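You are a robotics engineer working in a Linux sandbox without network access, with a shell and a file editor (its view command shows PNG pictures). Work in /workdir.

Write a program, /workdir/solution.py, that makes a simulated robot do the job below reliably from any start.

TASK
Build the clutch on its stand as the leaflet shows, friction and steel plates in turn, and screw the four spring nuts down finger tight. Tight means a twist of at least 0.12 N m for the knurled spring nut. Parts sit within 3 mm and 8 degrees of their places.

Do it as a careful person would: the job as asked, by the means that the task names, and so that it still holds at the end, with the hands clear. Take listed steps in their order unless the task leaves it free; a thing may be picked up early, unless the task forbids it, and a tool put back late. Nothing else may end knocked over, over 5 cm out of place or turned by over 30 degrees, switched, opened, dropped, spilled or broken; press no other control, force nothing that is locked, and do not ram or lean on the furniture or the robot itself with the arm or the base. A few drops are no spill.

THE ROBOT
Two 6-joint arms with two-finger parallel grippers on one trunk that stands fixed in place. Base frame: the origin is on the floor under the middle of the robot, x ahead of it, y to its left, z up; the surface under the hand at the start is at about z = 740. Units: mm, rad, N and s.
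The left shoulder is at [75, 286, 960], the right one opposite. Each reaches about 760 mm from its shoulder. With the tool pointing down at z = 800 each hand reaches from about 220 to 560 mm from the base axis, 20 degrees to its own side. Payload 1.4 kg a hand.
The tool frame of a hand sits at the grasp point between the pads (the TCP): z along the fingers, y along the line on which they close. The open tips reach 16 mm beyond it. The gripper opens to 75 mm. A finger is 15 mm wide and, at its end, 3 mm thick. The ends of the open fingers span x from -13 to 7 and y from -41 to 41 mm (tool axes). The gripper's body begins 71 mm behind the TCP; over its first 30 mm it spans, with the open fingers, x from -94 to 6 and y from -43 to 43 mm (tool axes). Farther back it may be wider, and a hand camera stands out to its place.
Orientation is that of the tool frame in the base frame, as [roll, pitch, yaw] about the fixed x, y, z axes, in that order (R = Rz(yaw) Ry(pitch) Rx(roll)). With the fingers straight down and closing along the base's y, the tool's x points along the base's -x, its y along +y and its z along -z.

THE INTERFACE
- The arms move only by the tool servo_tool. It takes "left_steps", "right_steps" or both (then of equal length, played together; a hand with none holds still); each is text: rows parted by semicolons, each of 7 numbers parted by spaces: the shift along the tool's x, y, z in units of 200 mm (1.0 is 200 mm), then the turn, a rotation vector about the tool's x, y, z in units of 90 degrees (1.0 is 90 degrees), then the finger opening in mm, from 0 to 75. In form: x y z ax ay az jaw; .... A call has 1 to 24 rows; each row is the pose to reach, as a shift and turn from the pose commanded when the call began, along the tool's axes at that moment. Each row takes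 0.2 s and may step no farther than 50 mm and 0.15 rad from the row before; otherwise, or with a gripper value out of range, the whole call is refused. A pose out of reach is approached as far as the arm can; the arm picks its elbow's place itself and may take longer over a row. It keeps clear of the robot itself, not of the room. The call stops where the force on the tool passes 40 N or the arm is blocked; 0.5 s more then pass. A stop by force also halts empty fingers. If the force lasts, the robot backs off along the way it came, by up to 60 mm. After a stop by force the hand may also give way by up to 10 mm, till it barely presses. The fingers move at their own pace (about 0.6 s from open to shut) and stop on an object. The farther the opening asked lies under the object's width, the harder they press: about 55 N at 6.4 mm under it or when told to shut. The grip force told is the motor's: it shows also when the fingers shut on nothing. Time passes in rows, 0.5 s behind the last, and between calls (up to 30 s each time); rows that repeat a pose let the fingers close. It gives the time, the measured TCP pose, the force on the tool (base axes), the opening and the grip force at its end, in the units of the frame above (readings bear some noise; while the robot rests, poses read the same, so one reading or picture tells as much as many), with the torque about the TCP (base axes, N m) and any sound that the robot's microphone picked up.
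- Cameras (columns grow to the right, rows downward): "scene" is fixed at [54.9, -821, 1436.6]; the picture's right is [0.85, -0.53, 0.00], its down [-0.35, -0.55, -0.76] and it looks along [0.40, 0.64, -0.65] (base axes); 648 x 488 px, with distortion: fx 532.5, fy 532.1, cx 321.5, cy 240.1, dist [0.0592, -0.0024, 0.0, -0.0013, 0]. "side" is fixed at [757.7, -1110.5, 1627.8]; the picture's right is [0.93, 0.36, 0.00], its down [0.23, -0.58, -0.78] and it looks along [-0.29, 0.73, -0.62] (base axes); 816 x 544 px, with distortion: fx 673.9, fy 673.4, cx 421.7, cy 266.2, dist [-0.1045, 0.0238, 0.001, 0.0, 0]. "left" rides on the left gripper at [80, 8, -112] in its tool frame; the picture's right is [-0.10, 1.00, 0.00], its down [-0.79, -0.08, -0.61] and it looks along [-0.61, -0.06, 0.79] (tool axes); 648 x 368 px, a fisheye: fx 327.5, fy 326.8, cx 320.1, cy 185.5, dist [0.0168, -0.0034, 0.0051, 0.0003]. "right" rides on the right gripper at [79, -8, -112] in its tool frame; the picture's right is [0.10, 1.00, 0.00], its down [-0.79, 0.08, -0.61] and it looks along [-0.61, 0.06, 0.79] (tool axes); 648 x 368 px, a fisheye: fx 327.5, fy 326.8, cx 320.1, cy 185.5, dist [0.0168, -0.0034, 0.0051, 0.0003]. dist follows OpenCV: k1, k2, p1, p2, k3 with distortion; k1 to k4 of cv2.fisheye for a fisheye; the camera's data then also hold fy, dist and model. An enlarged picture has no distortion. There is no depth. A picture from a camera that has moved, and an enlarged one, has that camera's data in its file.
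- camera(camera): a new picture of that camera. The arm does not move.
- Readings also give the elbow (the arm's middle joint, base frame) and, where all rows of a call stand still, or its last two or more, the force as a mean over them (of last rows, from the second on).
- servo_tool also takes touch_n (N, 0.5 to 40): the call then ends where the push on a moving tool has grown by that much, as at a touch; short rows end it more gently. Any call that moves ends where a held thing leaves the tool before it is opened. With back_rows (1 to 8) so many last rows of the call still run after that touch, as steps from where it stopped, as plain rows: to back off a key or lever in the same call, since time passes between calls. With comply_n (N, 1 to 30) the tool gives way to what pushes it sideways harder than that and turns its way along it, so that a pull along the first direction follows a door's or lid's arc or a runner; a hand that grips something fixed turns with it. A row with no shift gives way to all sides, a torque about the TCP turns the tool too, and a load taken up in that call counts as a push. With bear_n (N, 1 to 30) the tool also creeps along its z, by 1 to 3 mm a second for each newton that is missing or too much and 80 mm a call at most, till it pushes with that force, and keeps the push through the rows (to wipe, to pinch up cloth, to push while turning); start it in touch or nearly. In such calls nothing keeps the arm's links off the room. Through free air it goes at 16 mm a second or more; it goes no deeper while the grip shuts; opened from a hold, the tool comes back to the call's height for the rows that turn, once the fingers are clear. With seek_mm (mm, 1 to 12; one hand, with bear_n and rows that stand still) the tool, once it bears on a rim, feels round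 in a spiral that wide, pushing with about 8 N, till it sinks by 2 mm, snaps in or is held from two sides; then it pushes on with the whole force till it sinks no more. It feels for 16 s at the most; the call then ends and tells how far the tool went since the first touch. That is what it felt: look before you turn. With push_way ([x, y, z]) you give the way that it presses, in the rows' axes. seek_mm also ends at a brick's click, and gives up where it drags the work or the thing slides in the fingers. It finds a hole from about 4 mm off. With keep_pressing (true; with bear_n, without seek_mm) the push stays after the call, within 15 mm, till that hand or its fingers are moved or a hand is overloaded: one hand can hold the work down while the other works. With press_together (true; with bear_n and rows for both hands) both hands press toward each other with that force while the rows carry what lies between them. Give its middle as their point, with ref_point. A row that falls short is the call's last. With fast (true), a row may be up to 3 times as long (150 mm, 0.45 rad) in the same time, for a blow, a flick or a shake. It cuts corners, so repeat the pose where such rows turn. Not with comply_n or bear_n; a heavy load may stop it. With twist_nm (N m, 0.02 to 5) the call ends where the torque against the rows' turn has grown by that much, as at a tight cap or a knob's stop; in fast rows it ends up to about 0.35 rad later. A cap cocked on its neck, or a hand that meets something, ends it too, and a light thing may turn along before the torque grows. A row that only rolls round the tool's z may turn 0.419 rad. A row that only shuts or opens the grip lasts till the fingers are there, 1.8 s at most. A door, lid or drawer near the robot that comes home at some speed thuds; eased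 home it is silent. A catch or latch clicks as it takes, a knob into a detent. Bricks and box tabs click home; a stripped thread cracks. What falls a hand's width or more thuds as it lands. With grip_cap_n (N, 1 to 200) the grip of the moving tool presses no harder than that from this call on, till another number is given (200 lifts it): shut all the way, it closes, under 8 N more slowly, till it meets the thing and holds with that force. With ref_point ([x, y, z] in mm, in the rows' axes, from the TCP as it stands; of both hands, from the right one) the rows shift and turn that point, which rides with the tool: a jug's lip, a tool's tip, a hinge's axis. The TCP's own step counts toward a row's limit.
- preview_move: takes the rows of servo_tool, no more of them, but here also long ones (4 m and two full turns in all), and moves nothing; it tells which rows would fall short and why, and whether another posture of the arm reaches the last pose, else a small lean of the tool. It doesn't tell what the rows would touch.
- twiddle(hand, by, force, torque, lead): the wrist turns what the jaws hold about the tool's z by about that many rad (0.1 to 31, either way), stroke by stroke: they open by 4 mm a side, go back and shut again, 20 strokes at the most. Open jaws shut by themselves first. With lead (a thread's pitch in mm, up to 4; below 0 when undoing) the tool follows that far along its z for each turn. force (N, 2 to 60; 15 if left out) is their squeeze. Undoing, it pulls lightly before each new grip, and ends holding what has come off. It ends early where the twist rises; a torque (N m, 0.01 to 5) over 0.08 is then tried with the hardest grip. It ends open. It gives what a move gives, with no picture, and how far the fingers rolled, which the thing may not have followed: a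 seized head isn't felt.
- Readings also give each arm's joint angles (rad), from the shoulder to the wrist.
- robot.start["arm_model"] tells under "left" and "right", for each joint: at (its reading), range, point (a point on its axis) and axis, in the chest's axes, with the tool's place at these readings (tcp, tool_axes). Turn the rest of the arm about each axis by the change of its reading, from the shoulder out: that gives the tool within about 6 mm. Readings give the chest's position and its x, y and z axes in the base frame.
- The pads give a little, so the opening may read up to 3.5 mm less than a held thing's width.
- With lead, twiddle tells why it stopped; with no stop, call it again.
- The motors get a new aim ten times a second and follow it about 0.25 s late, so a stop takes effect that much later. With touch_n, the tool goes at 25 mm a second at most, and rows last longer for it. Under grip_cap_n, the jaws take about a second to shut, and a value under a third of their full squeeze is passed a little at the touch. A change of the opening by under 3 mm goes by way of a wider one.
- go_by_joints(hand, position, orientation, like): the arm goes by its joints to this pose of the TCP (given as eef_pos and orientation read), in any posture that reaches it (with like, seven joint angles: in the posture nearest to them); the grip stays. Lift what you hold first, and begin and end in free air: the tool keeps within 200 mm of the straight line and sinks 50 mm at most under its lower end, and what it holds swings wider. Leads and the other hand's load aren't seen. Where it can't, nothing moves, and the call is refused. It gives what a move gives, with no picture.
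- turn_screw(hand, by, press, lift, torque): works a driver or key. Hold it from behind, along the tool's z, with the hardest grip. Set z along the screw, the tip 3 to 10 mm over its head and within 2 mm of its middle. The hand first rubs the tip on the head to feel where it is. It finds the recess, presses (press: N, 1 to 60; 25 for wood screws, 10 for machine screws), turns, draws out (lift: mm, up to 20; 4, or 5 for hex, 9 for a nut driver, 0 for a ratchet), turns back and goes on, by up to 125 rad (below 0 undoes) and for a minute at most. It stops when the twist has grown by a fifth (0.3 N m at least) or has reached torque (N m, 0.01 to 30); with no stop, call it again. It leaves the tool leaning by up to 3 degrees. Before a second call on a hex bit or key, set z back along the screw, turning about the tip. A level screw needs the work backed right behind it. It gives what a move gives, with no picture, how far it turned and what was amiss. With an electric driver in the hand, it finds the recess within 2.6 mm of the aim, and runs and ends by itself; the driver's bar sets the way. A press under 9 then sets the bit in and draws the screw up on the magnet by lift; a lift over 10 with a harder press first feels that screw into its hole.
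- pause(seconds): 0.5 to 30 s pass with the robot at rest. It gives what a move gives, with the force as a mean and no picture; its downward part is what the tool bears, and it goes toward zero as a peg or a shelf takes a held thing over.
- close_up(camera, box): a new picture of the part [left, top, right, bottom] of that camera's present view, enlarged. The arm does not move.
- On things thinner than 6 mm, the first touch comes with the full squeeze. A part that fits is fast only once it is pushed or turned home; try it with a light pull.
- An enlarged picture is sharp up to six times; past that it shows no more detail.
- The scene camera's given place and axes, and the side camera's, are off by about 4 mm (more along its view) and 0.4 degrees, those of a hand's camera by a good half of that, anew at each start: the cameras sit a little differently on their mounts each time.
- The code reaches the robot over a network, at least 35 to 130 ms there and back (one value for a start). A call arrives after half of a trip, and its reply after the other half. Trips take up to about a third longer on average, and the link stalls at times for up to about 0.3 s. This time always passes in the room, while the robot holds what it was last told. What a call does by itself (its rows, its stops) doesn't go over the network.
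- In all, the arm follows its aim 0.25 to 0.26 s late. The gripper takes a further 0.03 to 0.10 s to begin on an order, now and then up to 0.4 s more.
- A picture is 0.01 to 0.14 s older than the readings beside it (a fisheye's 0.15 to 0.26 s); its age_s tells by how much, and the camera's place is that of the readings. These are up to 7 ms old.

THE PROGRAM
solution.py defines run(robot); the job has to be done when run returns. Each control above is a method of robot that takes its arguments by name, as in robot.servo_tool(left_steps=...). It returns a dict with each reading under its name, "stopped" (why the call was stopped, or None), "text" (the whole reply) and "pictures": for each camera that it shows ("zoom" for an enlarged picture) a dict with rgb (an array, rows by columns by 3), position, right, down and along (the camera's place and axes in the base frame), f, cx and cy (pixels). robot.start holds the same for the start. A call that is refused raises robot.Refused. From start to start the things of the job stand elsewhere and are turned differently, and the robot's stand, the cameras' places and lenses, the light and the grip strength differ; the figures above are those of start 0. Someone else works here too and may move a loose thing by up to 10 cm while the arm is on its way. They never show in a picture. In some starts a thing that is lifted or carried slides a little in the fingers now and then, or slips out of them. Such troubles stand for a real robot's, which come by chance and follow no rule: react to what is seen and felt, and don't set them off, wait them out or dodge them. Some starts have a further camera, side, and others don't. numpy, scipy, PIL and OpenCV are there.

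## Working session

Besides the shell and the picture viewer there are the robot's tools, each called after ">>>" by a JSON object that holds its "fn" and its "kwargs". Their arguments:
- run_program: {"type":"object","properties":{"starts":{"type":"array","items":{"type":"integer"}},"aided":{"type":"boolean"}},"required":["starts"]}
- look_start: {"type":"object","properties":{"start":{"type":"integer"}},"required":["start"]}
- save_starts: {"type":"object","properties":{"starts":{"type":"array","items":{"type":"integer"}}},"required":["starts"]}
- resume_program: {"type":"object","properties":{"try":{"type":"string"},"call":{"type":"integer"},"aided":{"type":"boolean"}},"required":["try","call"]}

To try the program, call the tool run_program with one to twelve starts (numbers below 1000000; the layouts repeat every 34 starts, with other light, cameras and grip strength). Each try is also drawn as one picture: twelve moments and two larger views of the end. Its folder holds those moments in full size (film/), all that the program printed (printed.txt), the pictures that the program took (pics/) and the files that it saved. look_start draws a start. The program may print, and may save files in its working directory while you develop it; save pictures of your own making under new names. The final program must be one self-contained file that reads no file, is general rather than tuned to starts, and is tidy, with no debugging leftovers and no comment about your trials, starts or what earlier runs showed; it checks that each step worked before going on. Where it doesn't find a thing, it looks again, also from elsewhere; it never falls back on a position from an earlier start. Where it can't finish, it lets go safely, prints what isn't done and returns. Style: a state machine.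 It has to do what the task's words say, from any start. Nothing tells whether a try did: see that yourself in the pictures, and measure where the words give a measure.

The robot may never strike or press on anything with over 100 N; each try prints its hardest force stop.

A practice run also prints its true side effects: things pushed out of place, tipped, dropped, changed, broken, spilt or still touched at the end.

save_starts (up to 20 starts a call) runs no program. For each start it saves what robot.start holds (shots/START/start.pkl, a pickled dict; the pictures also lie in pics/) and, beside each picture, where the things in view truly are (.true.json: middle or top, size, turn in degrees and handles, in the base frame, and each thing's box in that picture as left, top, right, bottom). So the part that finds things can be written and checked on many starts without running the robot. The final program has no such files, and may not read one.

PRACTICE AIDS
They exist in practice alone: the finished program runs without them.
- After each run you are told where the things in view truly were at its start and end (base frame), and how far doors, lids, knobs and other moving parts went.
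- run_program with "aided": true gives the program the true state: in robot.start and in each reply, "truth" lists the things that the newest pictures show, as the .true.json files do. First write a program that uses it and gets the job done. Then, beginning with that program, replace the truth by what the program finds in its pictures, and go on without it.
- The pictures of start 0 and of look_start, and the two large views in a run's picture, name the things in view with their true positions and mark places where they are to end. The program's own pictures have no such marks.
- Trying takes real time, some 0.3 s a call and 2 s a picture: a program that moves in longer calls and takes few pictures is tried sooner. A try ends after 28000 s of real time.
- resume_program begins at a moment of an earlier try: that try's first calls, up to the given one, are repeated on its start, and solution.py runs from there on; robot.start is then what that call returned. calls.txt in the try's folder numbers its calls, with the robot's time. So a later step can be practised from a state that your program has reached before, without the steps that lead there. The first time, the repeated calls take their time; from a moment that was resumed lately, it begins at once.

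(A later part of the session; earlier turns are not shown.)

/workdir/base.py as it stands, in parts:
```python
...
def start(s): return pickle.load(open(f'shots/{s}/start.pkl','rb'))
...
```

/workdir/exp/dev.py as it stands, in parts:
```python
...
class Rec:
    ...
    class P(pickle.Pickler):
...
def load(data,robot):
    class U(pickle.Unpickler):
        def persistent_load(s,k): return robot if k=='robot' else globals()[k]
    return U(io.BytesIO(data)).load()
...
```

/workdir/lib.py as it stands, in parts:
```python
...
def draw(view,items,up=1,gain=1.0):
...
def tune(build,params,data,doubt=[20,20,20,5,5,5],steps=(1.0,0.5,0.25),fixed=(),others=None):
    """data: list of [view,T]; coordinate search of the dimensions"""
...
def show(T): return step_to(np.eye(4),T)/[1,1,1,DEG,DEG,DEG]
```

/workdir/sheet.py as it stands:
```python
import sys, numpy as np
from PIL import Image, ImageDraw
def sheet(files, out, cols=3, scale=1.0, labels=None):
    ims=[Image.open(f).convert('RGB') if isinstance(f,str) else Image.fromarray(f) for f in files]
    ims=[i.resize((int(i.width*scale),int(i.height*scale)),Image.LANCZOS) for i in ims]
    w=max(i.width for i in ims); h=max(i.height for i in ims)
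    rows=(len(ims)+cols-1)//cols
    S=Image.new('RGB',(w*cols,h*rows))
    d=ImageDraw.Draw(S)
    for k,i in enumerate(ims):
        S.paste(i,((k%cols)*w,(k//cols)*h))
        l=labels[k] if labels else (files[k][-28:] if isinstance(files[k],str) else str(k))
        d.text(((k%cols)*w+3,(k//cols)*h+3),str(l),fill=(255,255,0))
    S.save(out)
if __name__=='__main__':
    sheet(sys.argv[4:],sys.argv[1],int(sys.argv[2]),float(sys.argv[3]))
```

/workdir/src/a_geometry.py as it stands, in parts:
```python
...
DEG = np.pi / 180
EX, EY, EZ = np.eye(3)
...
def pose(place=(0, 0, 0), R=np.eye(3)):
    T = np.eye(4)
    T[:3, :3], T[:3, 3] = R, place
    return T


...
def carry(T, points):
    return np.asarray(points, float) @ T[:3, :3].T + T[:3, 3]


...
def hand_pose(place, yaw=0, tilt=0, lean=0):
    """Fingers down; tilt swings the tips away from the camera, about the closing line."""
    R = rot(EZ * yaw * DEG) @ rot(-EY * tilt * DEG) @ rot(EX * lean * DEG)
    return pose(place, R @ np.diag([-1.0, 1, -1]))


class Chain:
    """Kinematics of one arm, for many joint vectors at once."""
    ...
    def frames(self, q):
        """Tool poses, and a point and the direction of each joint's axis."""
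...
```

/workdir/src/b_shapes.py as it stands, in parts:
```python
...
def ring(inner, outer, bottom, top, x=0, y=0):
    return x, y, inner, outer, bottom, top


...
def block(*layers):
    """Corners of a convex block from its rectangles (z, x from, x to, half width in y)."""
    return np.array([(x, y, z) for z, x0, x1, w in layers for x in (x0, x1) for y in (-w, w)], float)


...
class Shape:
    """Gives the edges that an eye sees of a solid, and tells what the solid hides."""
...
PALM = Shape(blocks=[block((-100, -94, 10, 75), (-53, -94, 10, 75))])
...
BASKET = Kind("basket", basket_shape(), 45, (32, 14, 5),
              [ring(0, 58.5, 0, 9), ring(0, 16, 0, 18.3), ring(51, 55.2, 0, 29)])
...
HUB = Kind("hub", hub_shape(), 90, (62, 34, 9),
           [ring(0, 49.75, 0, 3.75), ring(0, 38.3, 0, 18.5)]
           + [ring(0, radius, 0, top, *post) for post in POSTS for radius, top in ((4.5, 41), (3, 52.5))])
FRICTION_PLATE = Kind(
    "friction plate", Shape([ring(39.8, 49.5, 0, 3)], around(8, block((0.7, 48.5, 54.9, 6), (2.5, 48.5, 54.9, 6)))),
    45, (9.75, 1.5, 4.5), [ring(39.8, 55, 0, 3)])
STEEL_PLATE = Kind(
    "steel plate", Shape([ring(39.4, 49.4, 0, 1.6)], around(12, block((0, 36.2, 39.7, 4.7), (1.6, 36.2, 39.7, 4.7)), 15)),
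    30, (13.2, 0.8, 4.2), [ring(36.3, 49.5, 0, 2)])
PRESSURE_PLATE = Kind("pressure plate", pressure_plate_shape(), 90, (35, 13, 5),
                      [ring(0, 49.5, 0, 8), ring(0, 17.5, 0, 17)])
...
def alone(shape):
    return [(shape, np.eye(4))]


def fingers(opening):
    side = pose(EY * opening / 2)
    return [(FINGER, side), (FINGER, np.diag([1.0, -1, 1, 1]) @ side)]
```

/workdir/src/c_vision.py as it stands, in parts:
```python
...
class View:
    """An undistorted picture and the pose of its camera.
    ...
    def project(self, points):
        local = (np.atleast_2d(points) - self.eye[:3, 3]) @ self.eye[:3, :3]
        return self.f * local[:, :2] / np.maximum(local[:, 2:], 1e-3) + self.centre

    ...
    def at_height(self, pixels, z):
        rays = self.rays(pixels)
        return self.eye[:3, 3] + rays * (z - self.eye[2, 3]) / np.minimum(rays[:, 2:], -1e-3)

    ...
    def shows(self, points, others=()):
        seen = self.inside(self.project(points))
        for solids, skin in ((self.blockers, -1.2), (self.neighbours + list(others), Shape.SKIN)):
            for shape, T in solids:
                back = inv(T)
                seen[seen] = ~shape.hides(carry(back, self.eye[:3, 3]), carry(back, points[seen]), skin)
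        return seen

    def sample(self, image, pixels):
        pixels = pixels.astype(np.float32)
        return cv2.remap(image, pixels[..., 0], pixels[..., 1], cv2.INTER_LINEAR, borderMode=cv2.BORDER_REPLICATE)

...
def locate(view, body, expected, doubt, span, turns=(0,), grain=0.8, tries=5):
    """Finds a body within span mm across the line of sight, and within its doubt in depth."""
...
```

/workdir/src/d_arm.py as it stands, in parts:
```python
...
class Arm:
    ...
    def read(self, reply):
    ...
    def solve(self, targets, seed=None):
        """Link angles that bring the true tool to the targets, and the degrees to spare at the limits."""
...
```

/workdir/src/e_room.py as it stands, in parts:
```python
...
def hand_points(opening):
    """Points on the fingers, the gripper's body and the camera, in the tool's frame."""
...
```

View /workdir/v/s.png

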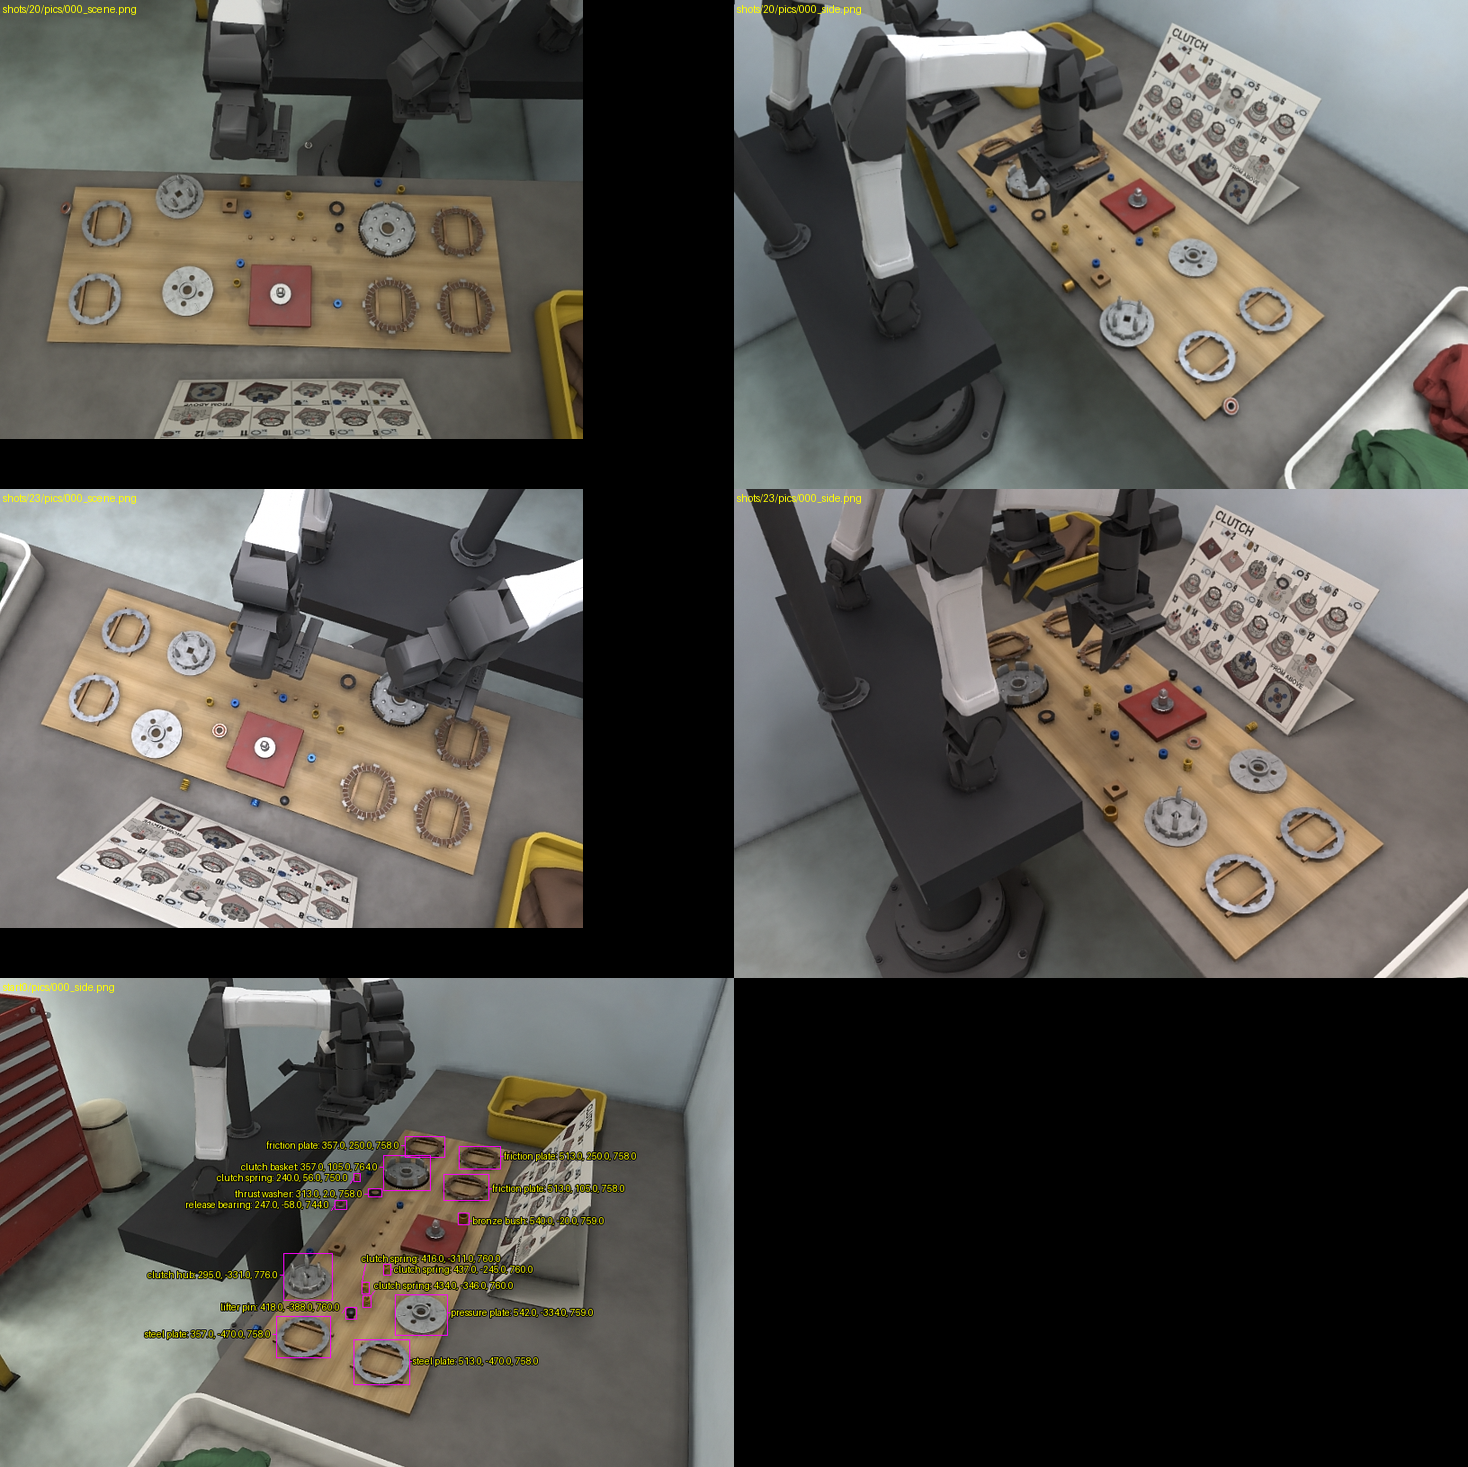

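```bash
cd /workdir; cat > exp/v2.py <<'E'
import json,numpy as np,cv2
j=json.load(open('start0/pics/000_side.json')); print(j.keys())
K=np.array([[j.get('fx',j['f']),0,j['cx']],[0,j['fy'],j['cy']],[0,0,1]])
R=np.array([j['right'],j['down'],j['along']]).T
for u,v in ((435,1068),(560,1092),(686,1110),(694,1400),(488,1105),(510,1076),(606,1092),(600,1130)):
    p=cv2.undistortPoints(np.array([[[u/.9,(v-978)/.9]]]),K,np.array(j['dist']))[0,0]
    r=R@np.r_[p,1]; e=np.array(j['position']); print((u,v),[(e+r*(z-e[2])/r[2]).round() for z in (740,830)])
E
python3 exp/v2.py; python3 - <<'E'
exec(open('/workdir/lib.py').read())
import pickle
s=pickle.load(open('/workdir/shots/0/start.pkl','rb'))
for side,k in (('left',1),('right',-1)):
    c=Chain(s['arm_model'][side],np.array(s['chest position']))
    for p,yaw,tilt in (((200,560*k,1000),60*k,0),((260,400*k,1030),25*k,0),((250,430*k,1050),35*k,0),((230,420*k,1050),35*k,-15)):
        T=hand_pose(p,yaw,tilt); q,ok=c.solve(T[None]); P=carry(T,hand_points(75)); print(side,p,ok,(q/DEG).round(),P.min(0).round(),P.max(0).round(),c.frames(q)[1][0,2:4].round().ravel())
E
```

```text
dict_keys(['position', 'right', 'down', 'along', 'f', 'cx', 'cy', 'fy', 'dist', 'model', 'age_s'])
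(435, 1068) [array([226., 770., 740.]), array([280., 579., 830.])]
(560, 1092) [array([657., 751., 740.]), array([667., 563., 830.])]
(686, 1110) [array([1050.,  788.,  740.]), array([1021.,  596.,  830.])]
(694, 1400) [array([1051., -348.,  740.]), array([1021., -426.,  830.])]
(488, 1105) [array([459., 573., 740.]), array([489., 402., 830.])]
(510, 1076) [array([481., 806., 740.]), array([509., 612., 830.])]
(606, 1092) [array([799., 813., 740.]), array([795., 618., 830.])]
(600, 1130) [array([802., 549., 740.]), array([797., 381., 830.])]
left (200, 560, 1000) [ True] [[-61.  15.  83.  82.  90.  -1.]] [123. 457. 984.] [ 299.  671. 1240.] [ 102.  378. 1215.  222.  598. 1240.]
left (260, 400, 1030) [ True] [[-26.  -0.  93.  87.  90.  -1.]] [ 155.  330. 1014.] [ 371.  494. 1270.] [  77.  309. 1224.  300.  419. 1270.]
left (250, 430, 1050) [False] [[-34.   2.  86.  88.  90.   1.]] [ 149.  347. 1034.] [ 361.  533. 1290.] [  85.  318. 1224.  286.  455. 1291.]
left (230, 420, 1050) [False] [[-35.  11.  78.  88.  90.  -0.]] [ 157.  356. 1034.] [ 360.  536. 1282.] [ 118.  341. 1219.  318.  482. 1282.]
right (200, -560, 1000) [ True] [[-61.  15.  83.  82.  90.  -2.]] [ 123. -671.  984.] [ 299. -457. 1240.] [ 102. -378. 1215.  222. -598. 1240.]
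right (260, -400, 1030) [ True] [[-26.  -0.  93.  87.  90.  -1.]] [ 155. -494. 1014.] [ 371. -330. 1270.] [  78. -309. 1224.  300. -419. 1270.]
right (250, -430, 1050) [False] [[-35.   2.  86.  88.  90.   0.]] [ 149. -533. 1034.] [ 361. -347. 1290.] [  86. -317. 1224.  286. -455. 1291.]
right (230, -420, 1050) [False] [[-35.  11.  78.  88.  90.  -0.]] [ 157. -536. 1034.] [ 360. -356. 1282.] [ 118. -341. 1219.  318. -482. 1282.]
```

```bash
cd /workdir; cat > exp/kd.py <<'E'
exec(open('/workdir/lib.py').read())
def kdata():
    out={}
    for f in sorted(glob.glob('/workdir/runs/03[0-9]_start*/k1.pkl')):
        d=pickle.load(open(f,'rb')); n=int(f.split('start')[1].split('/')[0])
        for e in d['D']:
            e['rgb']=cv2.imdecode(e['png'],1)
        out[n]=d
    return out
def kview(e): return View(e,e['eye'],[(sh,e['tool']@T) for sh,T in fingers(e['opening'])+alone(PALM)])
E
cat > exp/v3.py <<'E'
exec(open('/workdir/exp/kd.py').read())
K=kdata(); ims=[];lab=[]
for n,d in K.items():
    for k,e in enumerate(d['D']):
        if e['tag']=='close':
            t=e['t']; ims.append(e['rgb'][174:474,174:474].copy()); lab.append('%d.%d %s t%.0f z%.0f'%(n,k,t['name'].split()[-1],t['tilt'],t['centre'][2]))
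sheet(ims,'v/s.png',10,0.6,lab); print(len(ims)); print(K[2]['truth'][0])
E
python3 exp/v3.py
```

```text
79
{'name': 'bronze bush', 'centre': [363.0, -153.0, 759.0], 'size': [24.0, 24.0, 18.0], 'yaw': 131.0, 'tilt': 0, 'foot_top_z': [750.0, 768.0]}
```

View /workdir/v/s.png

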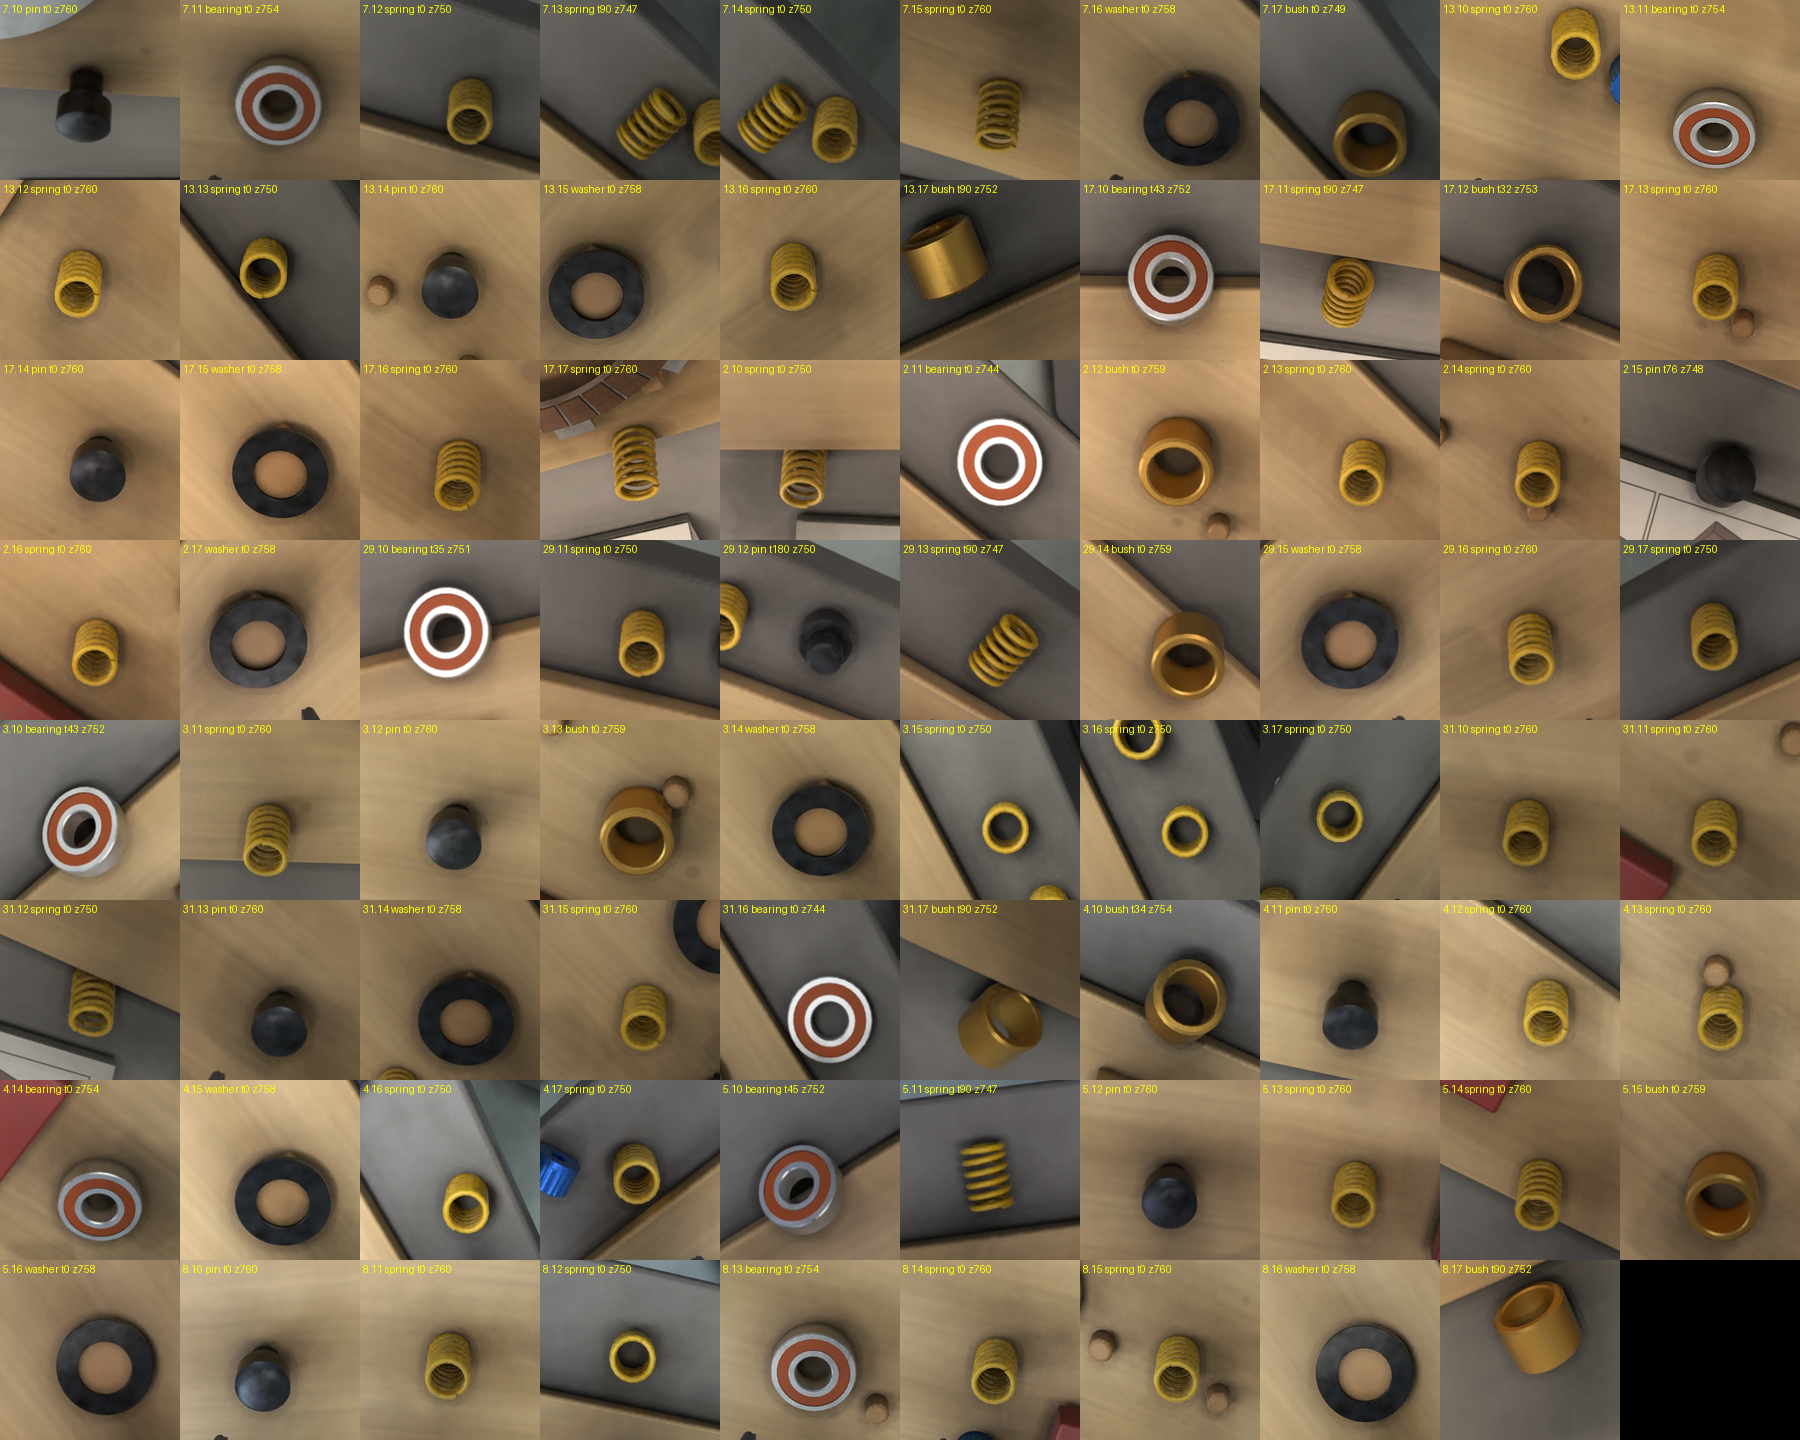

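```bash
cd /workdir; cat > exp/v4.py <<'E'
exec(open('/workdir/exp/kd.py').read())
K=kdata()
def chroma(rgb):
    L=np.log(rgb+4); return np.stack([L[...,0]-L[...,1],L[...,2]-L[...,1]],-1)
ims=[];lab=[]
for n,d in K.items():
    S=d['S']; a=np.arange(0,6.28,.02); ringp=carry(S,np.c_[95*np.cos(a),95*np.sin(a),-16+0*a])
    for side in ('left','right'):
        C=[]
        for e in d['D']:
            if e['side']==side and e['tag']=='survey':
                v=kview(e); ok=v.shows(ringp)
                if ok.any(): C.append(v.sample(v.rgb,v.project(ringp[ok])[None])[0])
        C=np.vstack(C); w=np.median(chroma(C),0); print(n,side,w,np.median(C,0))
        H=np.zeros((300,300)); col=np.zeros((300,300,3))
        for e in d['D']:
            if e['side']==side:
                v=kview(e); rgb=v.rgb[:300] if e['tag']=='survey' else v.rgb[150:450,150:500]
                c=(chroma(rgb)-w).reshape(-1,2); i=np.clip((c[:,1]+1.2)*100,0,299).astype(int); j=np.clip((c[:,0]+1.5)*100,0,299).astype(int)
                np.add.at(H,(i,j),1); np.add.at(col,(i,j),rgb.reshape(-1,3))
        im=col/np.maximum(H,1)[...,None]; im=im/np.maximum(im.max(2,keepdims=True),1)*np.clip(np.log1p(H)/5,0,1)[...,None]*255
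        im[20::50,:,:]=np.maximum(im[20::50],50); im[:,::50]=np.maximum(im[:,::50],50); im[120,::3]=255; im[::3,150]=255
        if side=='right': ims.append(im.astype(np.uint8)); lab.append(n)
sheet(ims,'v/s.png',5,1.2,lab)
E
python3 exp/v4.py
```

```text
7 left [ 0.18 -0.31] [130.87 108.75  78.73]
7 right [ 0.16 -0.32] [157.95 132.92  97.33]
13 left [ 0.17 -0.33] [173.13 144.46 105.51]
13 right [ 0.19 -0.35] [179.35 148.41 104.55]
17 left [ 0.22 -0.34] [211.8  169.63 122.26]
17 right [ 0.22 -0.34] [220.57 175.9  125.02]
2 left [ 0.18 -0.3 ] [210.5  173.8  129.99]
2 right [ 0.22 -0.34] [195.77 156.09 109.71]
29 left [ 0.19 -0.3 ] [165.19 135.75  99.05]
29 right [ 0.2  -0.31] [179.8  146.53 105.87]
3 left [ 0.13 -0.29] [168.97 147.   114.76]
3 right [ 0.16 -0.31] [167.83 145.12 106.64]
31 left [ 0.18 -0.31] [165.69 137.69 101.06]
31 right [ 0.17 -0.31] [147.88 124.29  90.61]
4 left [ 0.15 -0.23] [213.8  183.99 144.23]
4 right [ 0.14 -0.25] [213.7  184.5  141.86]
5 left [ 0.14 -0.27] [161.53 141.   107.85]
5 right [ 0.17 -0.28] [164.17 137.63 103.31]
8 left [ 0.2  -0.29] [207.02 169.54 129.24]
8 right [ 0.14 -0.27] [196.5  169.51 129.71]
```

View /workdir/v/s.png

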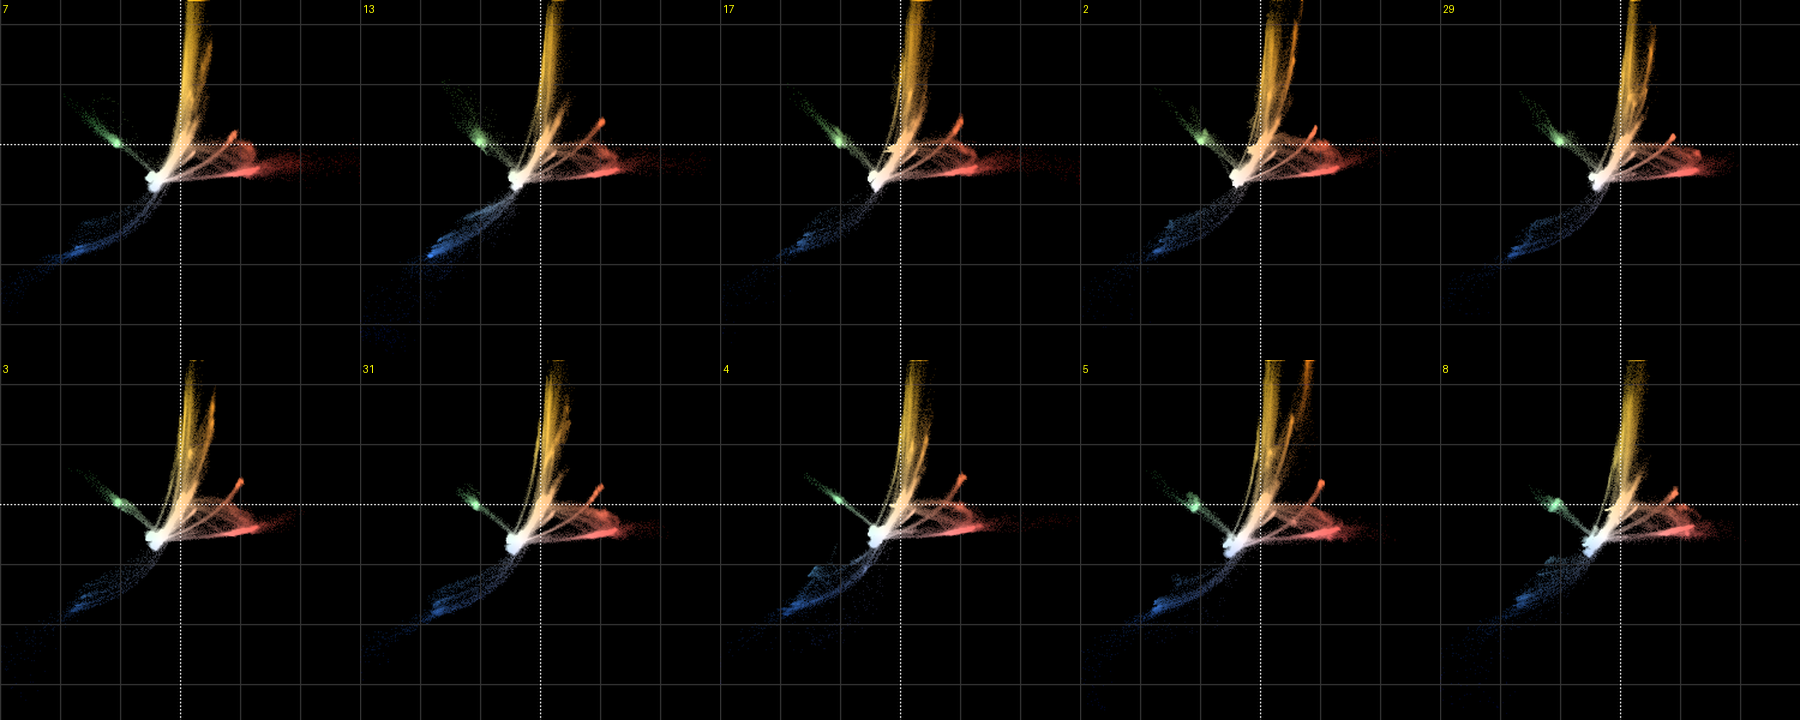

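```bash
cd /workdir; cat > exp/v5.py <<'E'
exec(open('/workdir/exp/kd.py').read())
K=kdata(); ims=[];lab=[]
for n in (2,13,17,29):
    d=K[n]; S=d['S']
    X,Y=np.meshgrid(np.arange(220,-300,-1.),np.arange(520,-540,-1.),indexing='ij'); P=carry(S,np.c_[X.ravel(),Y.ravel(),-16+0*X.ravel()])
    im=np.zeros(X.shape+(3,)); best=np.zeros(X.shape)
    for e in d['D']:
        if e['tag']!='survey': continue
        v=kview(e); ok=v.shows(P).reshape(X.shape); px=v.project(P).reshape(X.shape+(2,))
        w=ok/norm(P[:,:2]-v.eye[:2,3],axis=1).reshape(X.shape).clip(1); c=v.sample(v.rgb,px); im[w>best]=c[w>best]; best=np.maximum(best,w)
    im=im.clip(0,255).astype(np.uint8)
    for x in (95,-225,150): im[220-x,::4]=(255,0,255)
    for y in (430,-440): im[::4,520-y]=(255,0,255)
    ims.append(im); lab.append(n); print(n,sorted({t['name'] for t in d['truth']}))
sheet(ims,'v/s.png',2,.9,lab)
E
python3 exp/v5.py
```

```text
2 ['bronze bush', 'clutch basket', 'clutch hub', 'clutch spring', 'friction plate', 'lifter pin', 'pressure plate', 'release bearing', 'steel plate', 'thrust washer']
13 ['bronze bush', 'clutch basket', 'clutch hub', 'clutch spring', 'friction plate', 'lifter pin', 'pressure plate', 'release bearing', 'steel plate', 'thrust washer']
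17 ['bronze bush', 'clutch basket', 'clutch hub', 'clutch spring', 'friction plate', 'lifter pin', 'pressure plate', 'release bearing', 'steel plate', 'thrust washer']
29 ['bronze bush', 'clutch basket', 'clutch hub', 'clutch spring', 'friction plate', 'lifter pin', 'pressure plate', 'release bearing', 'steel plate', 'thrust washer']
```

View /workdir/v/s.png

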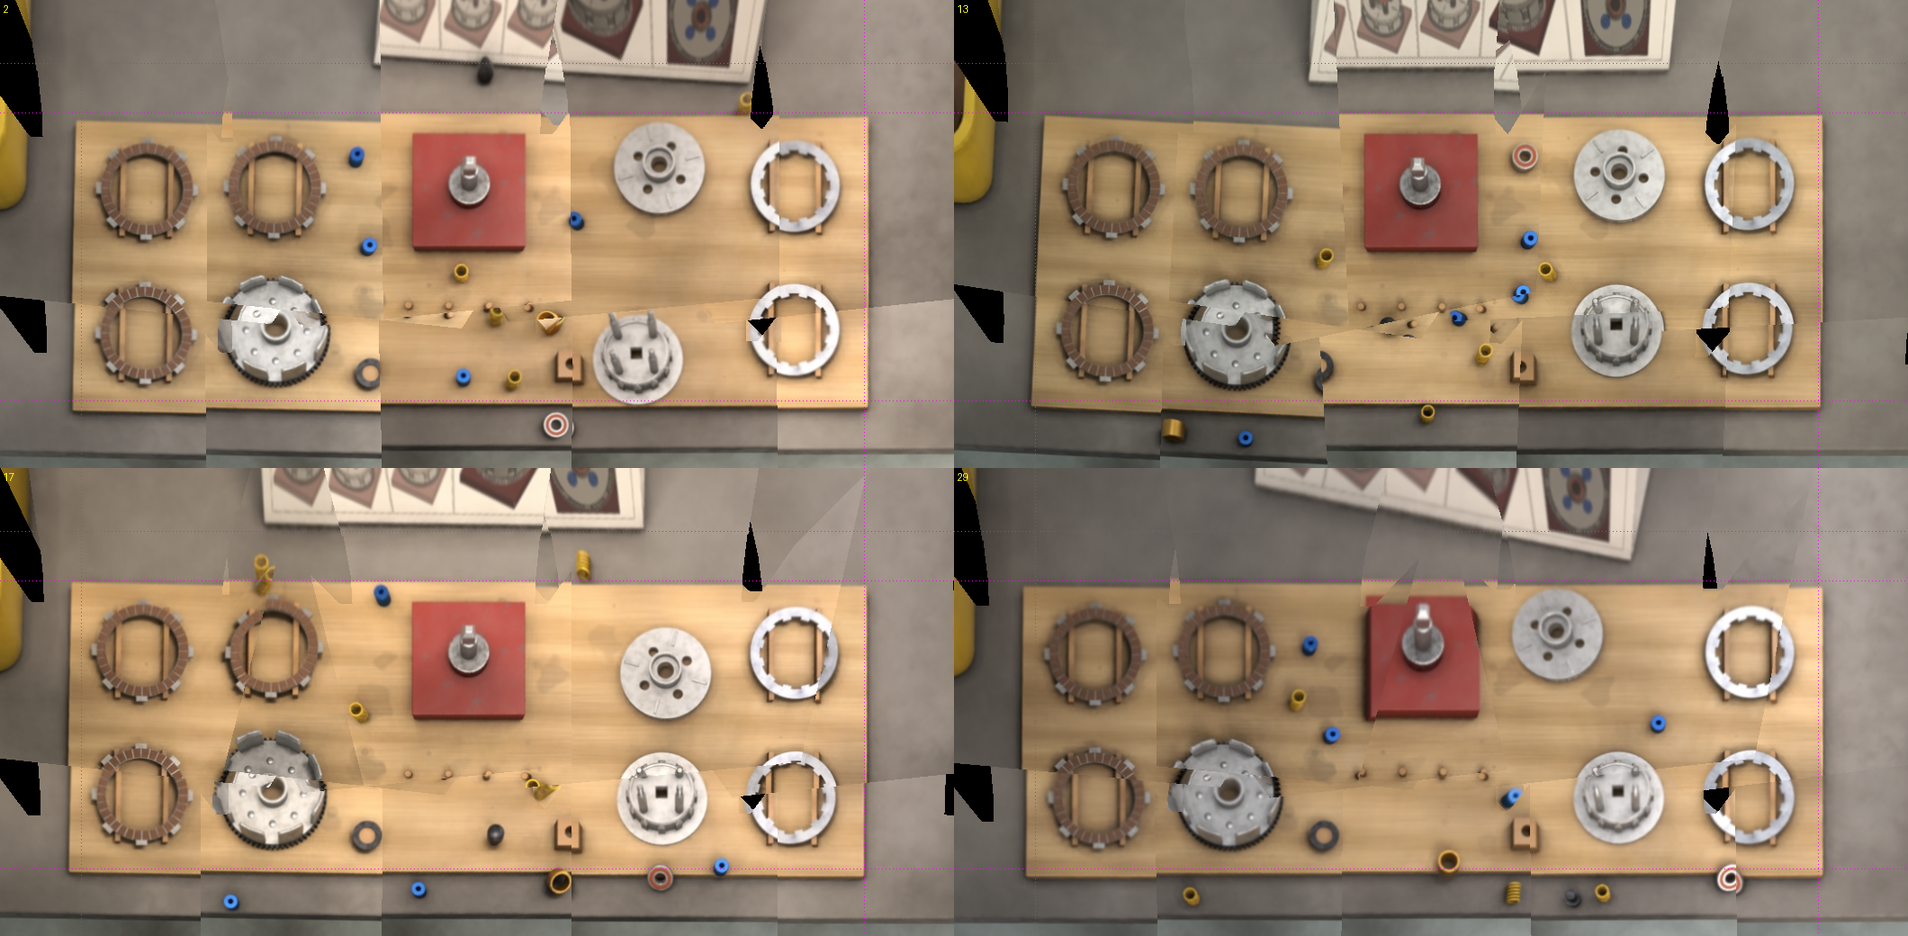

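```bash
cd /workdir; cat > exp/v6.py <<'E'
exec(open('/workdir/exp/kd.py').read())
K=kdata()
def box(x,y,hx,hy,z0,z1): return block((z0,x-hx,x+hx,hy),(z1,x-hx,x+hx,hy))+[0,y,0]
def build(bx,hx,hy,px,p1,p2,pr,ph,kx,ky,kw,kh,kr,rx1,rx2,ry1,ry2,rd,rl,rw,rh):
    rings=[ring(0,20.8,0,10),ring(0,8.4,10,29.7)]+[ring(0,pr,-16,-16+ph,px,y) for y in (p1,p2,-p1,-p2)]
    blocks=[block((-12, -60.65, 60.65, 60.65), (0, -59.85, 59.85, 59.85)),box(bx,0,hx,hy,-26,-16),box(kx,ky,kw,kw,-16,-16+kh)]
    blocks+=[box(x,y+s*rd,rl,rw,-16,-16+rh) for x,y in ((rx1,ry1),(rx1,ry2),(rx2,ry2),(rx1,-ry2),(rx2,-ry2)) for s in (-1,1)]
    return Shape(rings,blocks,[(kx,ky,kr,-16+kh)],spacing=3)
P=dict(bx=-67,hx=160,hy=442,px=-120,p1=22,p2=67,pr=4.5,ph=7,kx=-187,ky=-112,kw=15,kh=12,kr=6.5,rx1=13,rx2=-143,ry1=215,ry2=360,rd=26,rl=52,rw=3.5,rh=6.5)
sh=build(**P); data=[]
NAMES={'clutch basket':BASKET,'clutch hub':HUB,'friction plate':FRICTION_PLATE,'steel plate':STEEL_PLATE,'pressure plate':PRESSURE_PLATE}
for n in (2,17,29,4):
    d=K[n]; S=d['S']
    for k,e in enumerate(d['D']):
        if e['tag']!='survey' or k in (1,9) or (k+n)%2: continue
        v=kview(e); c=v.at_height([[324,170]],750)[0]
        v.blockers+=[(NAMES[t['name']].shape,pose(np.array(t['centre'])+d['off']-EZ*NAMES[t['name']].height/2)) for t in d['truth'] if t['name'] in NAMES]
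        body=[(sh,pose(-c)@S)]; f=locate(v,body,pose(c),[10,10,4,1,1,1.5],20,grain=1.5); T=f.T@pose(-c)@S
        print(n,k,'%.2f'%f.match,f.count,show(f.T@pose(-c)*1)[3:],f.T[:3,3]-c); data.append([v,T])
P=tune(build,P,data,steps=(2,1,.5))
sh=build(**P); sheet([draw(v,[(one(sh),T)])[:400] for v,T in data[:9]],'v/s.png',3,1)
E
time python3 exp/v6.py
```

```text
2 0 0.48 646 [-0.08  0.83 -1.17] [-7.78 -0.63 -5.38]
2 2 0.47 905 [ 0.67 -0.31 -0.7 ] [-7.46 -0.71  0.39]
2 4 0.53 922 [1.16 0.98 0.32] [-0.96  0.86 -0.3 ]
2 6 0.43 691 [-0.16 -0.67  0.18] [-1.7  -2.27 -1.35]
2 8 0.52 639 [-0.58  1.54  0.12] [-3.69 -1.6  -4.27]
17 3 0.52 756 [-0.94  1.44 -1.35] [-2.71  4.66  2.95]
17 5 0.54 716 [ 0.26 -0.57  0.05] [-0.47 -0.12  0.3 ]
17 7 0.46 720 [-0.15  0.62 -0.16] [-3.68  1.4  -2.13]
29 3 0.37 784 [-0.93  1.3  -0.53] [-3.34  0.34  1.71]
29 5 0.43 733 [ 0.43 -0.69  0.16] [ 0.62 -0.23  0.08]
29 7 0.36 730 [-0.52  0.65  0.22] [-1.99 -1.98 -2.74]
4 0 0.49 659 [ 0.29  0.94 -0.2 ] [-5.7   2.96 -5.06]
4 2 0.45 895 [ 0.27 -0.53 -0.05] [-1.97  4.39 -0.15]
4 4 0.56 785 [1.05 1.11 0.22] [-1.55 -0.14  0.66]
4 6 0.47 679 [-0.41 -0.69 -0.08] [-2.   -2.06  0.64]
4 8 0.50 576 [-0.4   1.29  0.03] [-2.41 -2.48 -3.75]
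0.531 {'bx': -65.5, 'hx': 161, 'hy': 439.5, 'px': -120, 'p1': 22, 'p2': 66.5, 'pr': 3.5, 'ph': 6.5, 'kx': -188.5, 'ky': -112.5, 'kw': 14.5, 'kh': 13, 'kr': 6.0, 'rx1': 15.5, 'rx2': -142.0, 'ry1': 215, 'ry2': 360, 'rd': 26, 'rl': 51.5, 'rw': 3.0, 'rh': 6.0}
real	1m6.945s
user	1m6.074s
sys	0m0.521s
```

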